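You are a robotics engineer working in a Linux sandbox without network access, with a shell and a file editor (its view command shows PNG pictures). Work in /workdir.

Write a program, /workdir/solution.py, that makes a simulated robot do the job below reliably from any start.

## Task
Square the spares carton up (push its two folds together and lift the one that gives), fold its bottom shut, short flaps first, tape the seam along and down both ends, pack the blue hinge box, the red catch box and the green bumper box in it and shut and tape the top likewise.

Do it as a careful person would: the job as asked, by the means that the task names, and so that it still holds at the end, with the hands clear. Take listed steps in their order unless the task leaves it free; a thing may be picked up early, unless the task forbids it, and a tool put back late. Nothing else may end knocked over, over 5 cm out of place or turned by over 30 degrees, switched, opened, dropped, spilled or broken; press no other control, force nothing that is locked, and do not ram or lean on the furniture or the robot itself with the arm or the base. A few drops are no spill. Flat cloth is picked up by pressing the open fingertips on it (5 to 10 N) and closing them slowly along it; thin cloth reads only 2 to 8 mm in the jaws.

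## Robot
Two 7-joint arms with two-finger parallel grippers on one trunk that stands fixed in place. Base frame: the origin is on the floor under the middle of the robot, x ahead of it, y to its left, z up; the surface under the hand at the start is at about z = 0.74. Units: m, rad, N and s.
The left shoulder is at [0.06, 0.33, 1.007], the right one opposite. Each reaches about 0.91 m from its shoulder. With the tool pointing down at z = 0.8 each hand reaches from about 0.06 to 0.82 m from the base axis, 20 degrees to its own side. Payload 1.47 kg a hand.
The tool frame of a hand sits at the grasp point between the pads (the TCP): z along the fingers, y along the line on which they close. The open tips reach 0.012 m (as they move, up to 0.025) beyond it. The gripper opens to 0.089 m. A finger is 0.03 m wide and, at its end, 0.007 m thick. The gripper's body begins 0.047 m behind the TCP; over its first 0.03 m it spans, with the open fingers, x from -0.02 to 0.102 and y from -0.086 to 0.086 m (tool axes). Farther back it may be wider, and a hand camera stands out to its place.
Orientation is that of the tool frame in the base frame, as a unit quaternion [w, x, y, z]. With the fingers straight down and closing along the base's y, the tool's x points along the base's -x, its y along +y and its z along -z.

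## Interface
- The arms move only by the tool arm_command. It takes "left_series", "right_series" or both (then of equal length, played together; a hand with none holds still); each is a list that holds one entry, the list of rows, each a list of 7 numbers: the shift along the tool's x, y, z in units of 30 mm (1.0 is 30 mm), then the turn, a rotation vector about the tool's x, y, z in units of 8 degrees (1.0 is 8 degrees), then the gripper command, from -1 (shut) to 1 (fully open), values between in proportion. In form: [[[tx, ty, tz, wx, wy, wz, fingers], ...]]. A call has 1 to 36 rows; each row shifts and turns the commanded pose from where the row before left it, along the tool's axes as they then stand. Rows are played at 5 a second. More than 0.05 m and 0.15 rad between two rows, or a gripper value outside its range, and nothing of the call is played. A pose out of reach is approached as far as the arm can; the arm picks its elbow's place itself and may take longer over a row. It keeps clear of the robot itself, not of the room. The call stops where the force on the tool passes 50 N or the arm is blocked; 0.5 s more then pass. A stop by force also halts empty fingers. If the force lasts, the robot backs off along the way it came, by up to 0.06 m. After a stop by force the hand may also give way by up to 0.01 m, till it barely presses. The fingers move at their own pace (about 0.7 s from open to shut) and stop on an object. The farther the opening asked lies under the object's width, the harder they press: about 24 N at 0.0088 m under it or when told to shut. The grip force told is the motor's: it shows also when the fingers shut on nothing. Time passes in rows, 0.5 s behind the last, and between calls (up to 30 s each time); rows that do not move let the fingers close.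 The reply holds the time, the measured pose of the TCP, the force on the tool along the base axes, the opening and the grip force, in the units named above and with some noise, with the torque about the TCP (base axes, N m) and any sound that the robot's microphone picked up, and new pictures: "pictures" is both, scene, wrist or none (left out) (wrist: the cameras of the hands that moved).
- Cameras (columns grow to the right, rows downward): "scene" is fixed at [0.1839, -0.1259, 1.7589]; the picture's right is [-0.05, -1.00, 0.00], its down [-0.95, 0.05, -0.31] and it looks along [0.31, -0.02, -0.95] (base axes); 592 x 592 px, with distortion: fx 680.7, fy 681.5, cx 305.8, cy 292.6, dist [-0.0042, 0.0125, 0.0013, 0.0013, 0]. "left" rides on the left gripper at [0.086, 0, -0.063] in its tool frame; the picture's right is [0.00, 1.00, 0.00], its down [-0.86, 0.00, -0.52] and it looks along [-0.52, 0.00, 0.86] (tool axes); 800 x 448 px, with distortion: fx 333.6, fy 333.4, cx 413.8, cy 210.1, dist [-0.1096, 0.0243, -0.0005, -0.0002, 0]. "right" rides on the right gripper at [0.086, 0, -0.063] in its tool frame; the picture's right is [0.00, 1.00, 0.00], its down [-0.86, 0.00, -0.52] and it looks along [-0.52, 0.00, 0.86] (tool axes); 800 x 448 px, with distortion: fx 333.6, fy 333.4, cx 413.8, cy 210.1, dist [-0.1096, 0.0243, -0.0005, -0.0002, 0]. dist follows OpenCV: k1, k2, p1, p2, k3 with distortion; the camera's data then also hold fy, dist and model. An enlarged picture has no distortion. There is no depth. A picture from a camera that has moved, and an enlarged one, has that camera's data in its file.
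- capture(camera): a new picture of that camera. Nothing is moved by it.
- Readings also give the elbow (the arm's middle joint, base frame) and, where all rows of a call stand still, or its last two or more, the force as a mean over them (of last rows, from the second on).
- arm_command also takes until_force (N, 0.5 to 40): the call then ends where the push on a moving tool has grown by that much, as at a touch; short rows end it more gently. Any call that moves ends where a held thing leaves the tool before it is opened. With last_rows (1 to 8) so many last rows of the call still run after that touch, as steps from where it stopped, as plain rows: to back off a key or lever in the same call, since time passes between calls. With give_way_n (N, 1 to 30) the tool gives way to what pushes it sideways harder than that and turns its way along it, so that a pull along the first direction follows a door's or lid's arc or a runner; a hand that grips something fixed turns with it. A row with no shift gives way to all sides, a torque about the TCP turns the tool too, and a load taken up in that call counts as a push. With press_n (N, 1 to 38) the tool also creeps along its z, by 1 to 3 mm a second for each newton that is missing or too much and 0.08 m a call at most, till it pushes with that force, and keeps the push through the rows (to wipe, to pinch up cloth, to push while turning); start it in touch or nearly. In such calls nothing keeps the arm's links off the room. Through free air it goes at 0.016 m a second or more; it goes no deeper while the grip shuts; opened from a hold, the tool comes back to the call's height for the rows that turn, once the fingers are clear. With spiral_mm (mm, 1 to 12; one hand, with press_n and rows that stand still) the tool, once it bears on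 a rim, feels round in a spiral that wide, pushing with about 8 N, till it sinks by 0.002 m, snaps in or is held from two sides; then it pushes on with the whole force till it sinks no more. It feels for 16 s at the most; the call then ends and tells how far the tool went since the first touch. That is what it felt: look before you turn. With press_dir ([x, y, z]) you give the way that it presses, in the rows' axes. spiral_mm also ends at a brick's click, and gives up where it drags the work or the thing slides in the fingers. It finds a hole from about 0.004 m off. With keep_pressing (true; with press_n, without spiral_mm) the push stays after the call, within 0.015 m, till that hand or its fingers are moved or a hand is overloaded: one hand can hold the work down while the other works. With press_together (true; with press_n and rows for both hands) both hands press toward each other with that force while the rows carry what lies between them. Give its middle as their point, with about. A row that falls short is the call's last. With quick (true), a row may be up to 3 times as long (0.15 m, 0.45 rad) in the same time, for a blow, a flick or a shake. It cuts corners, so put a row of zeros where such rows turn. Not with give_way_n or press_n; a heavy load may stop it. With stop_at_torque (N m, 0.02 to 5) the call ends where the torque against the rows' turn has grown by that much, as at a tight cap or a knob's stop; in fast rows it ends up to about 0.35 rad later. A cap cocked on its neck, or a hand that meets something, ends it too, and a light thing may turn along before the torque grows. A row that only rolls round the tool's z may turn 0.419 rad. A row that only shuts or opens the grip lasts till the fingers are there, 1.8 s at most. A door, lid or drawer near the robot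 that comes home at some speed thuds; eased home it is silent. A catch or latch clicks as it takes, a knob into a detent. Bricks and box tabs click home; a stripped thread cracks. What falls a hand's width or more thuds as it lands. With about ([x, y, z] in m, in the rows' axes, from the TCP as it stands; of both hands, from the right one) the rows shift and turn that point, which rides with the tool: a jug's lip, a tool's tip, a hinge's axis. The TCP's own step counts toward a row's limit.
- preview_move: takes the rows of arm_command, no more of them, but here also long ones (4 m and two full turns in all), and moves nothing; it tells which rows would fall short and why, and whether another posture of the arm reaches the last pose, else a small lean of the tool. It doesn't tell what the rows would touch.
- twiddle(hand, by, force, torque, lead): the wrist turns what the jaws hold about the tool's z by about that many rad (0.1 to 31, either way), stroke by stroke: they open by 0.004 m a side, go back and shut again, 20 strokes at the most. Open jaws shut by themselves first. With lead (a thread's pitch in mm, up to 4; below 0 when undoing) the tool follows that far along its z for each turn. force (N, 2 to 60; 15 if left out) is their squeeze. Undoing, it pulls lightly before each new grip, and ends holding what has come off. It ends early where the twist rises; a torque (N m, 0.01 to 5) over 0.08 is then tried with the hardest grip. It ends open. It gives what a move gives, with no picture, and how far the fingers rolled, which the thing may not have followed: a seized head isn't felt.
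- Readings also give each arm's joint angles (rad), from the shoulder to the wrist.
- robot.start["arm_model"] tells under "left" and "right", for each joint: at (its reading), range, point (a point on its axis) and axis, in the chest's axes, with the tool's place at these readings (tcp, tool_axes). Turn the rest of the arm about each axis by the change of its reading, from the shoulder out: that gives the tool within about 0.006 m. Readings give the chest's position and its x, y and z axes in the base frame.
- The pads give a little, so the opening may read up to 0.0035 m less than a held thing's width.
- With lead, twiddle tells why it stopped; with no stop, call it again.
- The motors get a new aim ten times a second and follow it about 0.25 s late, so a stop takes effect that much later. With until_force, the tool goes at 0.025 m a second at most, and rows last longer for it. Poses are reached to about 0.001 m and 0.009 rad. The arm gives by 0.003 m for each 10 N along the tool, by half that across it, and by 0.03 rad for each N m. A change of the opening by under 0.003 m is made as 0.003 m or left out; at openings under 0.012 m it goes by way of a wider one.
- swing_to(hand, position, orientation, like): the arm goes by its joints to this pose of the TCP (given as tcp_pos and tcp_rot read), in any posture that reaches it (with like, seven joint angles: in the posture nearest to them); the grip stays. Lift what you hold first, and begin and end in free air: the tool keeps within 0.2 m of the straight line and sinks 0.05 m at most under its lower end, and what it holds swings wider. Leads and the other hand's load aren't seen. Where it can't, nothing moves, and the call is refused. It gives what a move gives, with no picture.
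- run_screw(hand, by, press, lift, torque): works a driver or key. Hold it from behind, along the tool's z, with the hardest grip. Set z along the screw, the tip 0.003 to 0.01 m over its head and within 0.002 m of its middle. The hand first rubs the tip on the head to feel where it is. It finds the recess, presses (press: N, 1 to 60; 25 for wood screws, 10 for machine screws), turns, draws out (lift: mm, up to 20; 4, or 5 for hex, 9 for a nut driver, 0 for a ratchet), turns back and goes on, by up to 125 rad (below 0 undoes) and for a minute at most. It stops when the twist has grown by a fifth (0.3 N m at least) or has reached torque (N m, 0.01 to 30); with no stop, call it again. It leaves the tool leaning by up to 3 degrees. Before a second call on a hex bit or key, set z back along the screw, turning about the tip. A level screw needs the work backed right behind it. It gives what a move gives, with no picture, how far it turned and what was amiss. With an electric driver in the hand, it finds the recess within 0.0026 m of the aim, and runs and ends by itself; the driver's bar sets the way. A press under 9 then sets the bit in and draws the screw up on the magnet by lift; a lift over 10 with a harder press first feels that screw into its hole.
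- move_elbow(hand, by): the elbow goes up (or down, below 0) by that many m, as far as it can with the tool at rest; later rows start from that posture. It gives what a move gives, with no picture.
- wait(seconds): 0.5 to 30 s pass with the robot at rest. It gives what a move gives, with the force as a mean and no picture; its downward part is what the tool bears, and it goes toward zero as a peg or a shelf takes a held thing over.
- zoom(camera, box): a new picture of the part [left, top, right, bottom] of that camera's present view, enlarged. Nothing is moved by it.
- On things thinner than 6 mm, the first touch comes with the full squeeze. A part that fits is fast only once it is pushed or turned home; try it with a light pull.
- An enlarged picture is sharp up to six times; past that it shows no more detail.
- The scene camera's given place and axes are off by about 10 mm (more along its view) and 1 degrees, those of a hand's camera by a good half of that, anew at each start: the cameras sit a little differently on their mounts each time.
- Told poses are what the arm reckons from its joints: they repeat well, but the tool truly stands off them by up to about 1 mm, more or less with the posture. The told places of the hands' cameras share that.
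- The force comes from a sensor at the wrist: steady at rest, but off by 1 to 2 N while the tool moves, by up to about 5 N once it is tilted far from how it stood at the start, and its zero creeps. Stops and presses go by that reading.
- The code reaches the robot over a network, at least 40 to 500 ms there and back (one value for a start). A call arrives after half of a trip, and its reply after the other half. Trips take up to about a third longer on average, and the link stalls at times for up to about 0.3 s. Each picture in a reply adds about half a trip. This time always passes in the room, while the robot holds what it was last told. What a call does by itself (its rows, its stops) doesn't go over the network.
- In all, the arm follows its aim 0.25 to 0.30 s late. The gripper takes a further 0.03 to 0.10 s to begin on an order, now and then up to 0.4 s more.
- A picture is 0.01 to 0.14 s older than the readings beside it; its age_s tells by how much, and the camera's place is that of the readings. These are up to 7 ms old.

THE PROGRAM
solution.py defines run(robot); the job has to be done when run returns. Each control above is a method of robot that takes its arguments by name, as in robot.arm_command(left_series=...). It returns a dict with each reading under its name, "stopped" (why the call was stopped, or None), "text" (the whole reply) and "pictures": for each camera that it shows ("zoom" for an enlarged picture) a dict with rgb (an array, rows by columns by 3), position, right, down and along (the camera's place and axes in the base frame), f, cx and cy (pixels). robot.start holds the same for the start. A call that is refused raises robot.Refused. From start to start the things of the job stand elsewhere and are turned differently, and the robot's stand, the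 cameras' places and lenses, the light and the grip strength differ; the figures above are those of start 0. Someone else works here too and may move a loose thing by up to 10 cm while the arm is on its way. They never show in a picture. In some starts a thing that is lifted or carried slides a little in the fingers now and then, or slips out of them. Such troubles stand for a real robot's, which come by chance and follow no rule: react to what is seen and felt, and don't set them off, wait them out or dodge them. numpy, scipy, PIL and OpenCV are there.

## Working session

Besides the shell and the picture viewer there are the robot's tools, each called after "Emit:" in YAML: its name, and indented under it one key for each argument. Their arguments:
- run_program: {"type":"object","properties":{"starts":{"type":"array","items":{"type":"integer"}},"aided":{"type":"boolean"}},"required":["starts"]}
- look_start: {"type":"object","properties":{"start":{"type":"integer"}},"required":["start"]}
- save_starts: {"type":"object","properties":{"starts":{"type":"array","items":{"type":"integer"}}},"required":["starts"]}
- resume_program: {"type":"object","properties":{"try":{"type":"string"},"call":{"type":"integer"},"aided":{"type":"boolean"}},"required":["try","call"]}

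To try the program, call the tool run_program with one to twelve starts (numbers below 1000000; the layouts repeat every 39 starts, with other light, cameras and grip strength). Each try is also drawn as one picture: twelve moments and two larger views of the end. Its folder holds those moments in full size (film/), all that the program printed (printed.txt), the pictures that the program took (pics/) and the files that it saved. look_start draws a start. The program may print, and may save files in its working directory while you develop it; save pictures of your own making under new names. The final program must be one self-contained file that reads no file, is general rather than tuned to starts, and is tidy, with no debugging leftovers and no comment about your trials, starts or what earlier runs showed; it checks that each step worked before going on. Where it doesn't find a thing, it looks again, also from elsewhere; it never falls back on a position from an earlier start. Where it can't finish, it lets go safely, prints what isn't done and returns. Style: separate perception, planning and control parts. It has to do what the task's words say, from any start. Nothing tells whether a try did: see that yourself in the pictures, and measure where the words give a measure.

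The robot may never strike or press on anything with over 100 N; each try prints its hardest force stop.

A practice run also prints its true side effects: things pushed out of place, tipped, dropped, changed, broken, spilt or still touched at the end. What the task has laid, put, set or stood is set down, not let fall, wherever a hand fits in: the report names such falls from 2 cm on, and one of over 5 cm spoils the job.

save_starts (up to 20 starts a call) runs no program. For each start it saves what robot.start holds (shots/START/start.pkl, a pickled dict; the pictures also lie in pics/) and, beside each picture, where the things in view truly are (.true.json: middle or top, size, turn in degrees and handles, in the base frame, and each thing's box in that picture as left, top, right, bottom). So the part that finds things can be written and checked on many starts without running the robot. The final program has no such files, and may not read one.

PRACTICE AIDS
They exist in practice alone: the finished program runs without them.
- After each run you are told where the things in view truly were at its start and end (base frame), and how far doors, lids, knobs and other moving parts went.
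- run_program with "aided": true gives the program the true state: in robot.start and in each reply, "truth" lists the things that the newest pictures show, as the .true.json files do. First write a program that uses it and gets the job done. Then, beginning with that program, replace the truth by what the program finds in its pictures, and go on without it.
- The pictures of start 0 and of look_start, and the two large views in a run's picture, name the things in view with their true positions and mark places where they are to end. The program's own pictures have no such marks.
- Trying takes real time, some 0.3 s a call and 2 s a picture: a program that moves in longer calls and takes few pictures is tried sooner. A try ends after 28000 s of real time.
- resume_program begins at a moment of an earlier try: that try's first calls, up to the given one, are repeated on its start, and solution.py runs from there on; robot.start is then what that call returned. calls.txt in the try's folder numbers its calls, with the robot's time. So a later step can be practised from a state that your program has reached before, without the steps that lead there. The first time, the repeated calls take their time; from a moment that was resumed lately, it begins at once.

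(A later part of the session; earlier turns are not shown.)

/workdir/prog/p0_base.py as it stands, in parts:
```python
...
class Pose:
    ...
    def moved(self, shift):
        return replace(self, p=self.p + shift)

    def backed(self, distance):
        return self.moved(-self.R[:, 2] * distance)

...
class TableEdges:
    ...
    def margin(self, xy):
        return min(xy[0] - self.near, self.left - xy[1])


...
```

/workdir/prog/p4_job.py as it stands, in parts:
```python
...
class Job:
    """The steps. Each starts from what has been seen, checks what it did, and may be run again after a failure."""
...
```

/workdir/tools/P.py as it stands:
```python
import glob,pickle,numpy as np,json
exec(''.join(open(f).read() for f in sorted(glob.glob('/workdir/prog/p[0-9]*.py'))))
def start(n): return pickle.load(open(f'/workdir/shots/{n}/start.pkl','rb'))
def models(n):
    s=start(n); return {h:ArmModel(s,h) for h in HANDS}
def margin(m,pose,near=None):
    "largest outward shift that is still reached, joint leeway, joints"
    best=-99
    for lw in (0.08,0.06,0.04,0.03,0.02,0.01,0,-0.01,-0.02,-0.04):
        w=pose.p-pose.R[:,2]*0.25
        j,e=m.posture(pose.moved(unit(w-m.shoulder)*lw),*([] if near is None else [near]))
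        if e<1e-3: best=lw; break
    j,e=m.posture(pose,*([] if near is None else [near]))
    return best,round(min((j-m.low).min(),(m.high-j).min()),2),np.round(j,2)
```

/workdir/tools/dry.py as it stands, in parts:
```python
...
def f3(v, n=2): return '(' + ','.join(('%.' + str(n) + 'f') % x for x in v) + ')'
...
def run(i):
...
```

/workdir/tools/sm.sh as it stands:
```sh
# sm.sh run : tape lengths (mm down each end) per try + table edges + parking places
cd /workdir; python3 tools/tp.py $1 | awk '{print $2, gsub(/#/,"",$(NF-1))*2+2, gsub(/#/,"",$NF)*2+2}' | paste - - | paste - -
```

Emit:
run_program:
  starts: [195,215,198,200,201,203]
  aided: true

```text
start 195: the program ran to its end; ended at 1030 s after 459 calls; force stops 0; side effects: none; picture: runs/093_start195/film.png
truly, at the start (base frame, m): spares carton middle [0.454, -0.173, 0.742], turned 161.0 degrees; blue hinge box middle [0.481, 0.006, 0.758], turned -152.0 degrees; spares carton inside top [0.468, -0.13, 0.813], turned 161.0 degrees; red catch box middle [0.578, 0.165, 0.759], turned 147.0 degrees; green bumper box middle [0.65, -0.047, 0.754], turned 19.0 degrees; spares carton left top flap middle [0.456, -0.26, 0.748], turned to 0.0 degrees (shut 90.0, open 0.0); spares carton front top flap middle [0.426, -0.254, 0.742], turned to 0.0 degrees (shut 90.0, open 0.0); spares carton left wall middle [0.482, -0.182, 0.748], turned to 2.0 degrees (shut 90.0, open 0.0); spares carton back top flap middle [0.293, -0.209, 0.751], turned to 0.0 degrees (shut 90.0, open 0.0); spares carton left bottom flap middle [0.509, -0.104, 0.748], turned to 0.0 degrees (shut 90.0, open 0.0); spares carton back wall middle [0.321, -0.127, 0.751], turned to 178.0 degrees (shut 90.0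, open 0.0); spares carton front bottom flap middle [0.481, -0.091, 0.742], turned to 0.0 degrees (shut 90.0, open 0.0); spares carton back bottom flap middle [0.349, -0.046, 0.751], turned to 0.0 degrees (shut 90.0, open 0.0); red tape gun middle [0.528, -0.631, 0.769], turned 34.0 degrees; leaflet middle [0.842, -0.264, 0.873], turned -79.0 degrees
truly, at the end (base frame, m): spares carton middle [0.512, -0.235, 0.792], turned -127.0 degrees; spares carton right top flap middle [0.414, -0.245, 0.839], turned to 90.0 degrees (shut 90.0, open 0.0); spares carton right wall middle [0.392, -0.273, 0.792], turned to 89.0 degrees (shut 90.0, open 0.0); spares carton front top flap middle [0.484, -0.213, 0.843], turned to 90.2 degrees (shut 90.0, open 0.0); spares carton back top flap middle [0.425, -0.171, 0.843], turned to 90.3 degrees (shut 90.0, open 0.0); spares carton left top flap middle [0.495, -0.14, 0.839], turned to 90.0 degrees (shut 90.0, open 0.0); spares carton back wall middle [0.396, -0.15, 0.792], turned to 91.0 degrees (shut 90.0, open 0.0); red tape gun middle [0.53, -0.635, 0.769], turned 33.0 degrees; spares carton left wall middle [0.516, -0.111, 0.792], turned to 89.0 degrees (shut 90.0, open 0.0)
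truly, parts that move: spares carton left top flap turns from 90 (shut) to 0 (open) degrees: 0 at the start, 0 to 140.9 on the way, 90 at the end; spares carton front top flap turns from 90 (shut) to 0 (open) degrees: 0 at the start, -86.8 to 90.3 on the way, 90.2 at the end; spares carton left wall turns from 90 (shut) to 0 (open) degrees: 2 at the start, 2 to 135 on the way, 89 at the end; spares carton back top flap turns from 90 (shut) to 0 (open) degrees: 0 at the start, -87.5 to 90.3 on the way, 90.3 at the end; spares carton left bottom flap turns from 90 (shut) to 0 (open) degrees: 0 at the start, 0 to 146.7 on the way, 89.7 at the end; spares carton back wall turns from 90 (shut) to 0 (open) degrees: 178 at the start, 45 to 178 on the way, 91 at the end; spares carton front bottom flap turns from 90 (shut) to 0 (open) degrees: 0 at the start, -0.1 to 90.3 on the way, 90 at the end; spares carton back bottom flap turns from 90 (shut) to 0 (open) degrees: 0 at the start, 0 to 90.3 on the way, 90 at the end
finished @459

start 215: the program ran to its end; ended at 974 s after 444 calls; force stops 0; side effects: none; picture: runs/093_start215/film.png
truly, at the start (base frame, m): blue hinge box middle [0.728, 0.09, 0.758], turned -43.0 degrees; spares carton inside top [0.645, -0.143, 0.813], turned -133.0 degrees; red catch box middle [0.608, 0.208, 0.759], turned 163.0 degrees; green bumper box middle [0.889, 0.268, 0.754], turned 23.0 degrees; spares carton back bottom flap middle [0.519, -0.217, 0.751], turned to 0.0 degrees (shut 90.0, open 0.0); spares carton right bottom flap middle [0.501, -0.241, 0.744], turned to -0.0 degrees (shut 90.0, open 0.0); spares carton back wall middle [0.582, -0.276, 0.751], turned to 178.0 degrees (shut 90.0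, open 0.0); spares carton back top flap middle [0.645, -0.335, 0.751], turned to 0.0 degrees (shut 90.0, open 0.0); spares carton front bottom flap middle [0.615, -0.115, 0.742], turned to 0.0 degrees (shut 90.0, open 0.0); spares carton left bottom flap middle [0.638, -0.096, 0.748], turned to 0.0 degrees (shut 90.0, open 0.0); spares carton left wall middle [0.698, -0.152, 0.748], turned to 2.0 degrees (shut 90.0, open 0.0); spares carton front top flap middle [0.741, -0.233, 0.742], turned to 0.0 degrees (shut 90.0, open 0.0); spares carton left top flap middle [0.758, -0.209, 0.748], turned to 0.0 degrees (shut 90.0, open 0.0)
truly, at the end (base frame, m): spares carton middle [0.51, -0.235, 0.792], turned -128.0 degrees; blue hinge box middle [0.496, -0.133, 0.765], turned -38.0 degrees; spares carton inside top [0.453, -0.191, 0.748], turned -128.0 degrees; spares carton right top flap middle [0.411, -0.244, 0.839], turned to 90.0 degrees (shut 90.0, open 0.0); spares carton right wall middle [0.39, -0.272, 0.792], turned to 89.0 degrees (shut 90.0, open 0.0); spares carton front top flap middle [0.481, -0.213, 0.843], turned to 90.3 degrees (shut 90.0, open 0.0); spares carton back top flap middle [0.423, -0.17, 0.843], turned to 90.3 degrees (shut 90.0, open 0.0); spares carton right bottom flap middle [0.411, -0.244, 0.745], turned to 89.7 degrees (shut 90.0, open 0.0); spares carton left top flap middle [0.493, -0.139, 0.839], turned to 90.0 degrees (shut 90.0, open 0.0); spares carton back wall middle [0.395, -0.148, 0.792], turned to 91.0 degrees (shut 90.0, open 0.0); spares carton front bottom flap middle [0.481, -0.213, 0.742], turned to 90.0 degrees (shut 90.0, open 0.0); spares carton back bottom flap middle [0.423, -0.17, 0.742], turned to 90.0 degrees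 (shut 90.0, open 0.0); spares carton left wall middle [0.514, -0.111, 0.792], turned to 89.0 degrees (shut 90.0, open 0.0); spares carton left bottom flap middle [0.493, -0.139, 0.745], turned to 89.7 degrees (shut 90.0, open 0.0)
truly, parts that move: spares carton back bottom flap turns from 90 (shut) to 0 (open) degrees: 0 at the start, 0 to 90.3 on the way, 90 at the end; spares carton right bottom flap turns from 90 (shut) to 0 (open) degrees: -0 at the start, -0 to 146.3 on the way, 89.7 at the end; spares carton back wall turns from 90 (shut) to 0 (open) degrees: 178 at the start, 45.5 to 178 on the way, 91 at the end; spares carton back top flap turns from 90 (shut) to 0 (open) degrees: 0 at the start, -87.5 to 90.3 on the way, 90.3 at the end; spares carton front bottom flap turns from 90 (shut) to 0 (open) degrees: 0 at the start, -0.1 to 90.3 on the way, 90 at the end; spares carton left bottom flap turns from 90 (shut) to 0 (open) degrees: 0 at the start, 0 to 147.4 on the way, 89.7 at the end; spares carton left wall turns from 90 (shut) to 0 (open) degrees: 2 at the start, 2 to 134.5 on the way, 89 at the end; spares carton front top flap turns from 90 (shut) to 0 (open) degrees: 0 at the start, -87.4 to 90.3 on the way, 90.3 at the end
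retry @64 a hand lost what it held | square_carton>park_boxes><genexpr>>park_box>put_box>go_over>go_over>rise>stretch
retry @301 a hand lost what it held | pack>pack_box>go_over>go_over>rise>stretch
finished @444

start 198: the program ran to its end; ended at 935 s after 419 calls; force stops 0; side effects: none; picture: runs/093_start198/film.png
truly, at the start (base frame, m): spares carton middle [0.593, 0.01, 0.742], turned -78.0 degrees; blue hinge box middle [0.466, 0.181, 0.758], turned 81.0 degrees; spares carton inside top [0.55, 0.001, 0.813], turned -78.0 degrees; red catch box middle [0.74, 0.273, 0.759], turned -170.0 degrees; green bumper box middle [0.799, 0.097, 0.754], turned -101.0 degrees; spares carton back bottom flap middle [0.538, -0.144, 0.751], turned to 0.0 degrees (shut 90.0, open 0.0); spares carton front bottom flap middle [0.509, -0.007, 0.742], turned to 0.0 degrees (shut 90.0, open 0.0); spares carton left bottom flap middle [0.507, 0.023, 0.748], turned to 0.0 degrees (shut 90.0, open 0.0); spares carton back wall middle [0.622, -0.127, 0.751], turned to 178.0 degrees (shut 90.0, open 0.0); spares carton left wall middle [0.587, 0.04, 0.748], turned to 2.0 degrees (shut 90.0, open 0.0); spares carton back top flap middle [0.707, -0.109, 0.751], turned to 0.0 degrees (shut 90.0, open 0.0); spares carton front top flap middle [0.678, 0.028, 0.742], turned to 0.0 degrees (shut 90.0, open 0.0); spares carton left top flap middle [0.668, 0.057, 0.748], turned to 0.0 degrees (shut 90.0, open 0.0)
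truly, at the end (base frame, m): spares carton middle [0.515, -0.238, 0.792], turned -128.0 degrees; spares carton right top flap middle [0.417, -0.247, 0.839], turned to 90.0 degrees (shut 90.0, open 0.0); spares carton right wall middle [0.395, -0.275, 0.792], turned to 89.0 degrees (shut 90.0, open 0.0); spares carton front top flap middle [0.487, -0.216, 0.843], turned to 90.3 degrees (shut 90.0, open 0.0); spares carton back top flap middle [0.428, -0.174, 0.843], turned to 90.3 degrees (shut 90.0, open 0.0); spares carton left top flap middle [0.498, -0.143, 0.839], turned to 90.0 degrees (shut 90.0, open 0.0); spares carton back wall middle [0.4, -0.152, 0.792], turned to 91.0 degrees (shut 90.0, open 0.0); spares carton left wall middle [0.519, -0.114, 0.792], turned to 89.0 degrees (shut 90.0, open 0.0); red tape gun middle [0.688, -0.517, 0.769], turned 3.0 degrees
truly, parts that move: spares carton back bottom flap turns from 90 (shut) to 0 (open) degrees: 0 at the start, 0 to 90.3 on the way, 90 at the end; spares carton front bottom flap turns from 90 (shut) to 0 (open) degrees: 0 at the start, 0 to 90.3 on the way, 90 at the end; spares carton left bottom flap turns from 90 (shut) to 0 (open) degrees: 0 at the start, 0 to 147.7 on the way, 89.7 at the end; spares carton back wall turns from 90 (shut) to 0 (open) degrees: 178 at the start, 45.3 to 178 on the way, 91 at the end; spares carton left wall turns from 90 (shut) to 0 (open) degrees: 2 at the start, 2 to 134.7 on the way, 89 at the end; spares carton back top flap turns from 90 (shut) to 0 (open) degrees: 0 at the start, -89 to 90.3 on the way, 90.3 at the end; spares carton front top flap turns from 90 (shut) to 0 (open) degrees: 0 at the start, -88.1 to 90.3 on the way, 90.3 at the end; spares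 carton left top flap turns from 90 (shut) to 0 (open) degrees: 0 at the start, 0 to 140.9 on the way, 90 at the end
finished @419

start 200: the program ran to its end; ended at 1338 s after 615 calls; force stops 0; side effects: none; picture: runs/093_start200/film.png
truly, at the start (base frame, m): spares carton middle [0.595, -0.088, 0.742], turned -104.0 degrees; blue hinge box middle [0.663, 0.1, 0.758], turned -59.0 degrees; spares carton inside top [0.552, -0.077, 0.813], turned -104.0 degrees; red catch box middle [0.77, 0.173, 0.759], turned 117.0 degrees; green bumper box middle [0.652, 0.214, 0.754], turned -99.0 degrees; spares carton back bottom flap middle [0.478, -0.203, 0.751], turned to 0.0 degrees (shut 90.0, open 0.0); spares carton back wall middle [0.562, -0.224, 0.751], turned to 178.0 degrees (shut 90.0, open 0.0); spares carton front bottom flap middle [0.511, -0.067, 0.742], turned to 0.0 degrees (shut 90.0, open 0.0); spares carton left bottom flap middle [0.522, -0.039, 0.748], turned to 0.0 degrees (shut 90.0, open 0.0); spares carton left wall middle [0.602, -0.059, 0.748], turned to 2.0 degrees (shut 90.0, open 0.0); spares carton back top flap middle [0.646, -0.244, 0.751], turned to 0.0 degrees (shut 90.0, open 0.0); spares carton front top flap middle [0.679, -0.108, 0.742], turned to 0.0 degrees (shut 90.0, open 0.0); spares carton left top flap middle [0.682, -0.078, 0.748], turned to 0.0 degrees (shut 90.0, open 0.0)
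truly, at the end (base frame, m): spares carton middle [0.5, -0.221, 0.792], turned -127.0 degrees; red catch box middle [0.396, -0.235, 0.766], turned 141.0 degrees; green bumper box middle [0.441, -0.18, 0.758], turned -38.0 degrees; spares carton right top flap middle [0.402, -0.231, 0.839], turned to 90.0 degrees (shut 90.0, open 0.0); spares carton right wall middle [0.381, -0.26, 0.792], turned to 88.9 degrees (shut 90.0, open 0.0); spares carton front top flap middle [0.472, -0.2, 0.843], turned to 90.3 degrees (shut 90.0, open 0.0); spares carton back top flap middle [0.413, -0.158, 0.843], turned to 90.3 degrees (shut 90.0, open 0.0); spares carton right bottom flap middle [0.402, -0.231, 0.745], turned to 89.7 degrees (shut 90.0, open 0.0); spares carton left top flap middle [0.483, -0.126, 0.839], turned to 90.0 degrees (shut 90.0, open 0.0); spares carton back wall middle [0.385, -0.136, 0.792], turned to 91.1 degrees (shut 90.0, open 0.0); spares carton front bottom flap middle [0.472, -0.2, 0.742], turned to 90.0 degrees (shut 90.0, open 0.0); spares carton left wall middle [0.504, -0.098, 0.792], turned to 88.9 degrees (shut 90.0, open 0.0)
truly, parts that move: spares carton back bottom flap turns from 90 (shut) to 0 (open) degrees: 0 at the start, 0 to 90.3 on the way, 90 at the end; spares carton back wall turns from 90 (shut) to 0 (open) degrees: 178 at the start, 45.3 to 178 on the way, 91.1 at the end; spares carton front bottom flap turns from 90 (shut) to 0 (open) degrees: 0 at the start, 0 to 90.3 on the way, 90 at the end; spares carton left bottom flap turns from 90 (shut) to 0 (open) degrees: 0 at the start, 0 to 145 on the way, 89.7 at the end; spares carton left wall turns from 90 (shut) to 0 (open) degrees: 2 at the start, 2 to 134.7 on the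 way, 88.9 at the end; spares carton back top flap turns from 90 (shut) to 0 (open) degrees: 0 at the start, -88.6 to 90.3 on the way, 90.3 at the end; spares carton front top flap turns from 90 (shut) to 0 (open) degrees: 0 at the start, -88.7 to 90.3 on the way, 90.3 at the end; spares carton left top flap turns from 90 (shut) to 0 (open) degrees: 0 at the start, 0 to 140.9 on the way, 90 at the end
retry @382 a hand lost what it held | seal>tape>travel
retry @517 the tape gun has slipped in the fingers | seal>tape>checked_hold
finished @615

start 201: the program ran to its end; ended at 986 s after 460 calls; force stops 0; side effects: none; picture: runs/093_start201/film.png
truly, at the start (base frame, m): spares carton middle [0.534, -0.175, 0.742], turned -98.0 degrees; blue hinge box middle [0.59, 0.009, 0.758], turned -94.0 degrees; spares carton inside top [0.49, -0.17, 0.813], turned -98.0 degrees; red catch box middle [0.449, 0.078, 0.759], turned -25.0 degrees; green bumper box middle [0.743, 0.12, 0.754], turned -127.0 degrees; spares carton back bottom flap middle [0.43, -0.303, 0.751], turned to 0.0 degrees (shut 90.0, open 0.0); spares carton front bottom flap middle [0.449, -0.164, 0.742], turned to 0.0 degrees (shut 90.0, open 0.0); spares carton back wall middle [0.516, -0.314, 0.751], turned to 178.0 degrees (shut 90.0, open 0.0); spares carton left bottom flap middle [0.457, -0.135, 0.748], turned to 0.0 degrees (shut 90.0, open 0.0); spares carton left wall middle [0.538, -0.146, 0.748], turned to 2.0 degrees (shut 90.0, open 0.0); spares carton back top flap middle [0.601, -0.325, 0.751], turned to 0.0 degrees (shut 90.0, open 0.0); spares carton front top flap middle [0.62, -0.187, 0.742], turned to 0.0 degrees (shut 90.0, open 0.0); spares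 carton left top flap middle [0.62, -0.156, 0.748], turned to 0.0 degrees (shut 90.0, open 0.0)
truly, at the end (base frame, m): spares carton middle [0.513, -0.236, 0.792], turned -127.0 degrees; blue hinge box middle [0.497, -0.136, 0.765], turned 141.0 degrees; spares carton inside top [0.456, -0.193, 0.748], turned -127.0 degrees; spares carton right top flap middle [0.415, -0.246, 0.839], turned to 90.0 degrees (shut 90.0, open 0.0); spares carton right wall middle [0.393, -0.274, 0.792], turned to 89.0 degrees (shut 90.0, open 0.0); spares carton front top flap middle [0.485, -0.215, 0.843], turned to 90.2 degrees (shut 90.0, open 0.0); spares carton back top flap middle [0.426, -0.173, 0.843], turned to 90.3 degrees (shut 90.0, open 0.0); spares carton right bottom flap middle [0.415, -0.246, 0.745], turned to 89.7 degrees (shut 90.0, open 0.0); spares carton left top flap middle [0.496, -0.141, 0.839], turned to 90.0 degrees (shut 90.0, open 0.0); spares carton back wall middle [0.398, -0.151, 0.792], turned to 91.0 degrees (shut 90.0, open 0.0); spares carton front bottom flap middle [0.485, -0.215, 0.742], turned to 90.0 degrees (shut 90.0, open 0.0); spares carton back bottom flap middle [0.426, -0.173, 0.742], turned to 90.0 degrees (shut 90.0, open 0.0); spares carton left wall middle [0.517, -0.113, 0.792], turned to 89.0 degrees (shut 90.0, open 0.0); red tape gun middle [0.628, -0.628, 0.769], turned 33.0 degrees; spares carton left bottom flap middle [0.496, -0.141, 0.745], turned to 89.7 degrees (shut 90.0, open 0.0)
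truly, parts that move: spares carton back bottom flap turns from 90 (shut) to 0 (open) degrees: 0 at the start, 0 to 90.4 on the way, 90 at the end; spares carton front bottom flap turns from 90 (shut) to 0 (open) degrees: 0 at the start, 0 to 90.3 on the way, 90 at the end; spares carton back wall turns from 90 (shut) to 0 (open) degrees: 178 at the start, 45.3 to 178 on the way, 91 at the end; spares carton left bottom flap turns from 90 (shut) to 0 (open) degrees: 0 at the start, 0 to 142.6 on the way, 89.7 at the end; spares carton left wall turns from 90 (shut) to 0 (open) degrees: 2 at the start, 2 to 134.7 on the way, 89 at the end; spares carton back top flap turns from 90 (shut) to 0 (open) degrees: 0 at the start, -88.3 to 90.3 on the way, 90.3 at the end; spares carton front top flap turns from 90 (shut) to 0 (open) degrees: 0 at the start, -87.8 to 90.3 on the way, 90.2 at the end; spares carton left top flap turns from 90 (shut) to 0 (open) degrees: 0 at the start, 0 to 140.9 on the way, 90 at the end
retry @298 a hand lost what it held | pack>pack_box>go_over>go_over>travel
retry @316 a hand lost what it held | pack>pack_box>go_over>go_over>rise>stretch
finished @460

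start 203: the program ran to its end; ended at 1010 s after 400 calls; force stops 0; side effects: none; picture: runs/093_start203/film.png
truly, at the start (base frame, m): spares carton middle [0.643, -0.171, 0.742], turned -94.0 degrees; blue hinge box middle [0.463, 0.015, 0.758], turned -164.0 degrees; spares carton inside top [0.598, -0.169, 0.813], turned -94.0 degrees; red catch box middle [0.714, 0.213, 0.759], turned -61.0 degrees; green bumper box middle [0.654, 0.016, 0.754], turned -41.0 degrees; spares carton front bottom flap middle [0.557, -0.166, 0.742], turned to 0.0 degrees (shut 90.0, open 0.0); spares carton left bottom flap middle [0.562, -0.136, 0.748], turned to 0.0 degrees (shut 90.0, open 0.0); spares carton back bottom flap middle [0.548, -0.306, 0.751], turned to 0.0 degrees (shut 90.0, open 0.0); spares carton left wall middle [0.645, -0.141, 0.748], turned to 2.0 degrees (shut 90.0, open 0.0); spares carton back wall middle [0.634, -0.311, 0.751], turned to 178.0 degrees (shut 90.0, open 0.0); spares carton left top flap middle [0.727, -0.147, 0.748], turned to 0.0 degrees (shut 90.0, open 0.0); spares carton front top flap middle [0.729, -0.177, 0.742], turned to 0.0 degrees (shut 90.0, open 0.0); spares carton back top flap middle [0.72, -0.317, 0.751], turned to 0.0 degrees (shut 90.0, open 0.0); red tape gun middle [0.611, -0.497, 0.769], turned 25.0 degrees
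truly, at the end (base frame, m): spares carton middle [0.494, -0.217, 0.792], turned -128.0 degrees; spares carton right top flap middle [0.395, -0.226, 0.839], turned to 89.9 degrees (shut 90.0, open 0.0); spares carton right wall middle [0.374, -0.254, 0.792], turned to 89.0 degrees (shut 90.0, open 0.0); spares carton front top flap middle [0.465, -0.195, 0.843], turned to 90.2 degrees (shut 90.0, open 0.0); spares carton back top flap middle [0.407, -0.152, 0.843], turned to 90.2 degrees (shut 90.0, open 0.0); red tape gun middle [0.612, -0.498, 0.769], turned 23.0 degrees; spares carton left top flap middle [0.477, -0.122, 0.839], turned to 89.9 degrees (shut 90.0, open 0.0); spares carton back wall middle [0.379, -0.131, 0.792], turned to 91.0 degrees (shut 90.0, open 0.0); spares carton left wall middle [0.499, -0.093, 0.792], turned to 89.0 degrees (shut 90.0, open 0.0)
truly, parts that move: spares carton front bottom flap turns from 90 (shut) to 0 (open) degrees: 0 at the start, 0 to 90.3 on the way, 90 at the end; spares carton left bottom flap turns from 90 (shut) to 0 (open) degrees: 0 at the start, 0 to 146.6 on the way, 89.7 at the end; spares carton back bottom flap turns from 90 (shut) to 0 (open) degrees: 0 at the start, 0 to 90.3 on the way, 90 at the end; spares carton left wall turns from 90 (shut) to 0 (open) degrees: 2 at the start, 2 to 134.8 on the way, 89 at the end; spares carton back wall turns from 90 (shut) to 0 (open) degrees: 178 at the start, 45.2 to 178 on the way, 91 at the end; spares carton left top flap turns from 90 (shut) to 0 (open) degrees: 0 at the start, 0 to 140.9 on the way, 89.9 at the end; spares carton front top flap turns from 90 (shut) to 0 (open) degrees: 0 at the start, -88 to 90.3 on the way, 90.2 at the end; spares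 carton back top flap turns from 90 (shut) to 0 (open) degrees: 0 at the start, -88.3 to 90.2 on the way, 90.2 at the end
finished @400
```

```bash
cd /workdir; sh tools/sm.sh 093; cat out/dry12.txt | cut -c1-420
```

```text
bottom 66 60	upright 98 98	bottom 62 60	upright 98 98
bottom 64 62	upright 98 98	bottom 64 62	upright 98 98
bottom 66 62	upright 98 98	bottom 66 60	upright 98 98
0 (0.22,0.34) b:l10 r:l10 g:l10 slide slide (0.41,0.24) (0.70,0.24) (0.70,0.12) |
1 (0.30,0.39) b:l10 slide g:l10 (0.64,0.30) (0.76,0.27) (0.52,0.30) |
2 (0.25,0.34) g:l10 b:l10 slide (0.74,0.24) (0.71,0.14) (0.43,0.24) |
3 (0.30,0.39) b:l10 slide g:l25 (0.44,0.29) (0.74,0.27) (0.62,0.30) |
4 (0.25,0.34) b:l10 r:l10 slide g:r40 (0.41,0.24) (0.70,0.24) (0.74,0.14) |
5 (0.30,0.44) g:l10 b:l10 slide r:l10 (0.53,0.32) (0.74,0.24) (0.65,0.32) |
6 (0.22,0.34) r:l10 b:l10 slide g:l10 (0.70,0.24) (0.41,0.24) (0.74,0.14) |
7 (0.26,0.34) b:l10 slide r:r40 (0.41,0.24) (0.37,0.14) (0.70,0.16) |
8 (0.26,0.39) b:l10 g:l10 slide (0.44,0.29) (0.71,0.21) (0.64,0.30) |
9 (0.22,0.39) r:l10 b:l10 g:r10 slide (0.68,0.29) (0.56,0.30) (0.44,0.29) |
10 (0.30,0.39) b:l10 slide (0.64,0.30) (0.72,0.21) (0.75,0.11) |
11 (0.26,0.44) b:l10 slide r:l25 (0.65,0.32) (0.53,0.32) (0.72,0.22) |
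12 (0.22,0.44) b:l10 g:l10 r:l10 slide (0.47,0.32) (0.71,0.32) (0.59,0.32) |
13 (0.26,0.39) r:l10 b:l10 slide g:l25 (0.56,0.30) (0.68,0.29) (0.74,0.18) |
14 (0.26,0.34) b:l10 r:l10 slide g:l25 (0.41,0.24) (0.70,0.24) (0.74,0.14) |
15 (0.30,0.44) b:l10 slide (0.49,0.32) (0.69,0.21) (0.74,0.08) |
16 (0.26,0.44) b:l10 slide g:l10 (0.56,0.32) (0.68,0.33) (0.74,0.23) | [leaflet left pick_box>pick_box 18]
17 (0.30,0.34) b:l10 slide slide r:l25 g:r25 (0.70,0.24) (0.74,0.14) (0.43,0.24) |
18 (0.22,0.44) r:l10 b:l10 g:l10 slide (0.56,0.32) (0.41,0.32) (0.68,0.32) |
19 (0.30,0.39) b:l10 slide slide r:l40 (0.44,0.29) (0.74,0.29) (0.61,0.31) |
20 (0.35,0.44) r:l10 slide g:l52 (0.73,0.09) (0.61,0.32) (0.74,0.32) |
21 (0.22,0.44) b:l10 r:l10 slide g:l10 (0.43,0.32) (0.56,0.32) (0.74,0.32) |
22 (0.22,0.44) r:l10 b:l10 slide g:l10 (0.61,0.32) (0.46,0.32) (0.74,0.32) |
23 (0.25,0.29) b:l10 g:l10 slide r:l40 (0.41,0.20) (0.74,0.11) (0.70,0.20) |
24 (0.25,0.44) g:l10 r:l10 b:l10 slide (0.46,0.32) (0.70,0.32) (0.58,0.32) |
25 (0.26,0.44) b:l10 slide g:l25 (0.59,0.32) (0.73,0.32) (0.74,0.20) |
26 (0.30,0.38) b:l10 slide g:l25 (0.44,0.29) (0.74,0.23) (0.65,0.30) |
27 (0.26,0.45) b:l10 slide r:l52 (0.56,0.32) (0.74,0.32) (0.70,0.10) |
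28 (0.22,0.38) b:l10 slide g:l10 (0.44,0.29) (0.76,0.25) (0.65,0.30) |
29 (0.35,0.44) slide slide PULL blue FAIL a hand could not reach | [REACH left pull_box>pull -26]
30 (0.22,0.39) r:l10 b:l10 slide g:l10 (0.55,0.30) (0.38,0.29) (0.71,0.29) |
31 (0.30,0.34) r:l10 slide g:l40 b:l52 (0.41,0.24) (0.70,0.24) (0.73,0.14) |
32 (0.22,0.34) g:l10 b:l10 slide r:l10 (0.70,0.24) (0.73,0.12) (0.41,0.24) |
33 (0.22,0.34) r:l10 b:l25 slide (0.32,0.17) (0.41,0.24) (0.70,0.19) |
34 (0.26,0.39) g:l10 b:l10 slide slide (0.68,0.29) (0.72,0.12) (0.44,0.29) |
35 (0.26,0.44) b:l10 r:l10 g:l10 slide (0.55,0.32) (0.67,0.32) (0.43,0.32) |
36 (0.30,0.39) r:l10 b:l10 g:l10 slide (0.71,0.29) (0.59,0.30) (0.47,0.29) | [FOLDED right slide_carton>slide_carton 143]
37 (0.30,0.34) r:l10 b:l10 slide g:l25 (0.70,0.24) (0.41,0.24) (0.74,0.14) |
38 (0.30,0.34) b:l10 slide slide g:l10 r:l10 (0.41,0.24) (0.74,0.14) (0.68,0.24) | [swing right see_carton>look -1000]
```

```bash
cd /workdir; cat > /tmp/d29.py <<'E'
import sys; sys.argv=['x']
exec(open('/workdir/tools/dry.py').read())
_p=Job.pull
def pull(self,h,s,e):
    m=self.arms.models[h]
    print('pull',h,f3(s.p),f3(s.R[:,2]),f3(e.p),[margin(m,p) for p in (s,s.moved(Z*.03),e,e.moved(Z*.06).backed(.05))],np.round(self.arms.q[h],2))
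    try: _p(self,h,s,e)
    finally: print('ended at',f3(self.arms.aim[h].p),np.round(self.arms.q[h],2))
Job.pull=pull
run(29)
E
python3 /tmp/d29.py; grep -A12 -e "-- pull_box" runs/078_start146/log.txt | cut -c1-160 | head -40
```

```text
pull left (0.90,0.24,0.80) (0.76,-0.08,-0.64) (0.75,0.23,0.80) [(0.03, np.float64(0.37), array([ 0.1 ,  1.22,  0.01,  1.02, -0.03,  0.02,  0.02])), (0.03, np.float64(0.4), array([ 0.1 ,  1.15,  0.01,  1.07, -0.03,  0.05,  0.02])), (0.08, np.float64(0.42), array([-0.09,  0.78,  0.19,  1.55, -2.48,  0.07,  2.34])), (0.08, np.float64(0.03), array([ 0.28,  0.46, -0.15,  2.13, -0.05, -0.32,  0.13]))] [ 0.24  0.88 -0.13  1.36  0.55  0.04 -0.44]
ended at (0.74,0.23,0.79) [ 0.2   0.77 -0.06  1.92  0.04 -0.35  0.03]
29 (0.35,0.44) slide slide PULL blue FAIL a hand could not reach | [REACH left pull>pull -26]
-- pull_box blue @42
[43] 136s x12 |r F(0.2,-0.2,-0.3) e(-0,-1,-1)
[44] 140s x17 |l F(0.4,1.7,0.9)
[45] 142s x2 |l F(0.4,2.1,1.0)
  >> find_box_again[1] blue (0.9077,0.2397) h82.7 s=0.88 ERR (0.7,-1.3) h0.7 0.0s
[47] 145s x11 |l F(0.2,1.5,1.2)
[48] 146s x2 |l F(0.3,1.4,1.2)
[49] 148s x2 |l F(0.7,-0.3,4.1) e(-0,1,3)
[50] 149s x2 |l F(0.8,-0.7,5.0) e(-0,1,5)
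[51] 150s x2 |l F(0.7,-0.4,6.2) e(-0,1,6)
[52] 154s x14 |l F(-0.9,3.2,7.3) e(-2,3,6) r(1.0,0.1,-0.1)
[53] 156s x6 |l F(0.3,1.6,1.0)
  >> find_box_again[1] blue (0.9077,0.2396) h82.2 s=0.00 ERR (146.7,28.6) h-0.8 0.0s
--
-- pull_box blue @54
[55] 176s x12 |l F(-0.2,0.5,-0.1)
[56] 178s x2 |l F(-0.2,0.3,0.2)
  >> find_box_again[1] blue (0.7618,0.2112) h82.9 s=0.64 ERR (0.8,0.2) h-0.1 0.0s
  >> find_box[1] blue (0.7617,0.2111) h82.9 s=0.63 ERR (0.7,0.1) h-0.1 0.5s
[58] 182s x11 |l F(-0.1,0.3,0.3)
[59] 183s x2 |l F(-0.1,0.4,0.2)
[60] 184s x2 |l F(0.1,-1.5,4.3) e(-0,-0,3)
[61] 185s x2 |l F(0.2,-2.4,5.4) e(-0,-0,4)
[62] 189s x14 |l F(-1.3,2.2,4.4) e(-1,1,4)
[63] 191s x6 |l F(-0.2,0.3,0.4) e(-0,-2,0)
  >> find_box_again[1] blue (0.7618,0.2111) h83.0 s=0.00 ERR (145.8,30.1) h0.0 0.0s
  >> find_box[1] blue (0.6169,0.1813) h83.2 s=0.61 ERR (0.9,0.3) h0.2 0.6s
```

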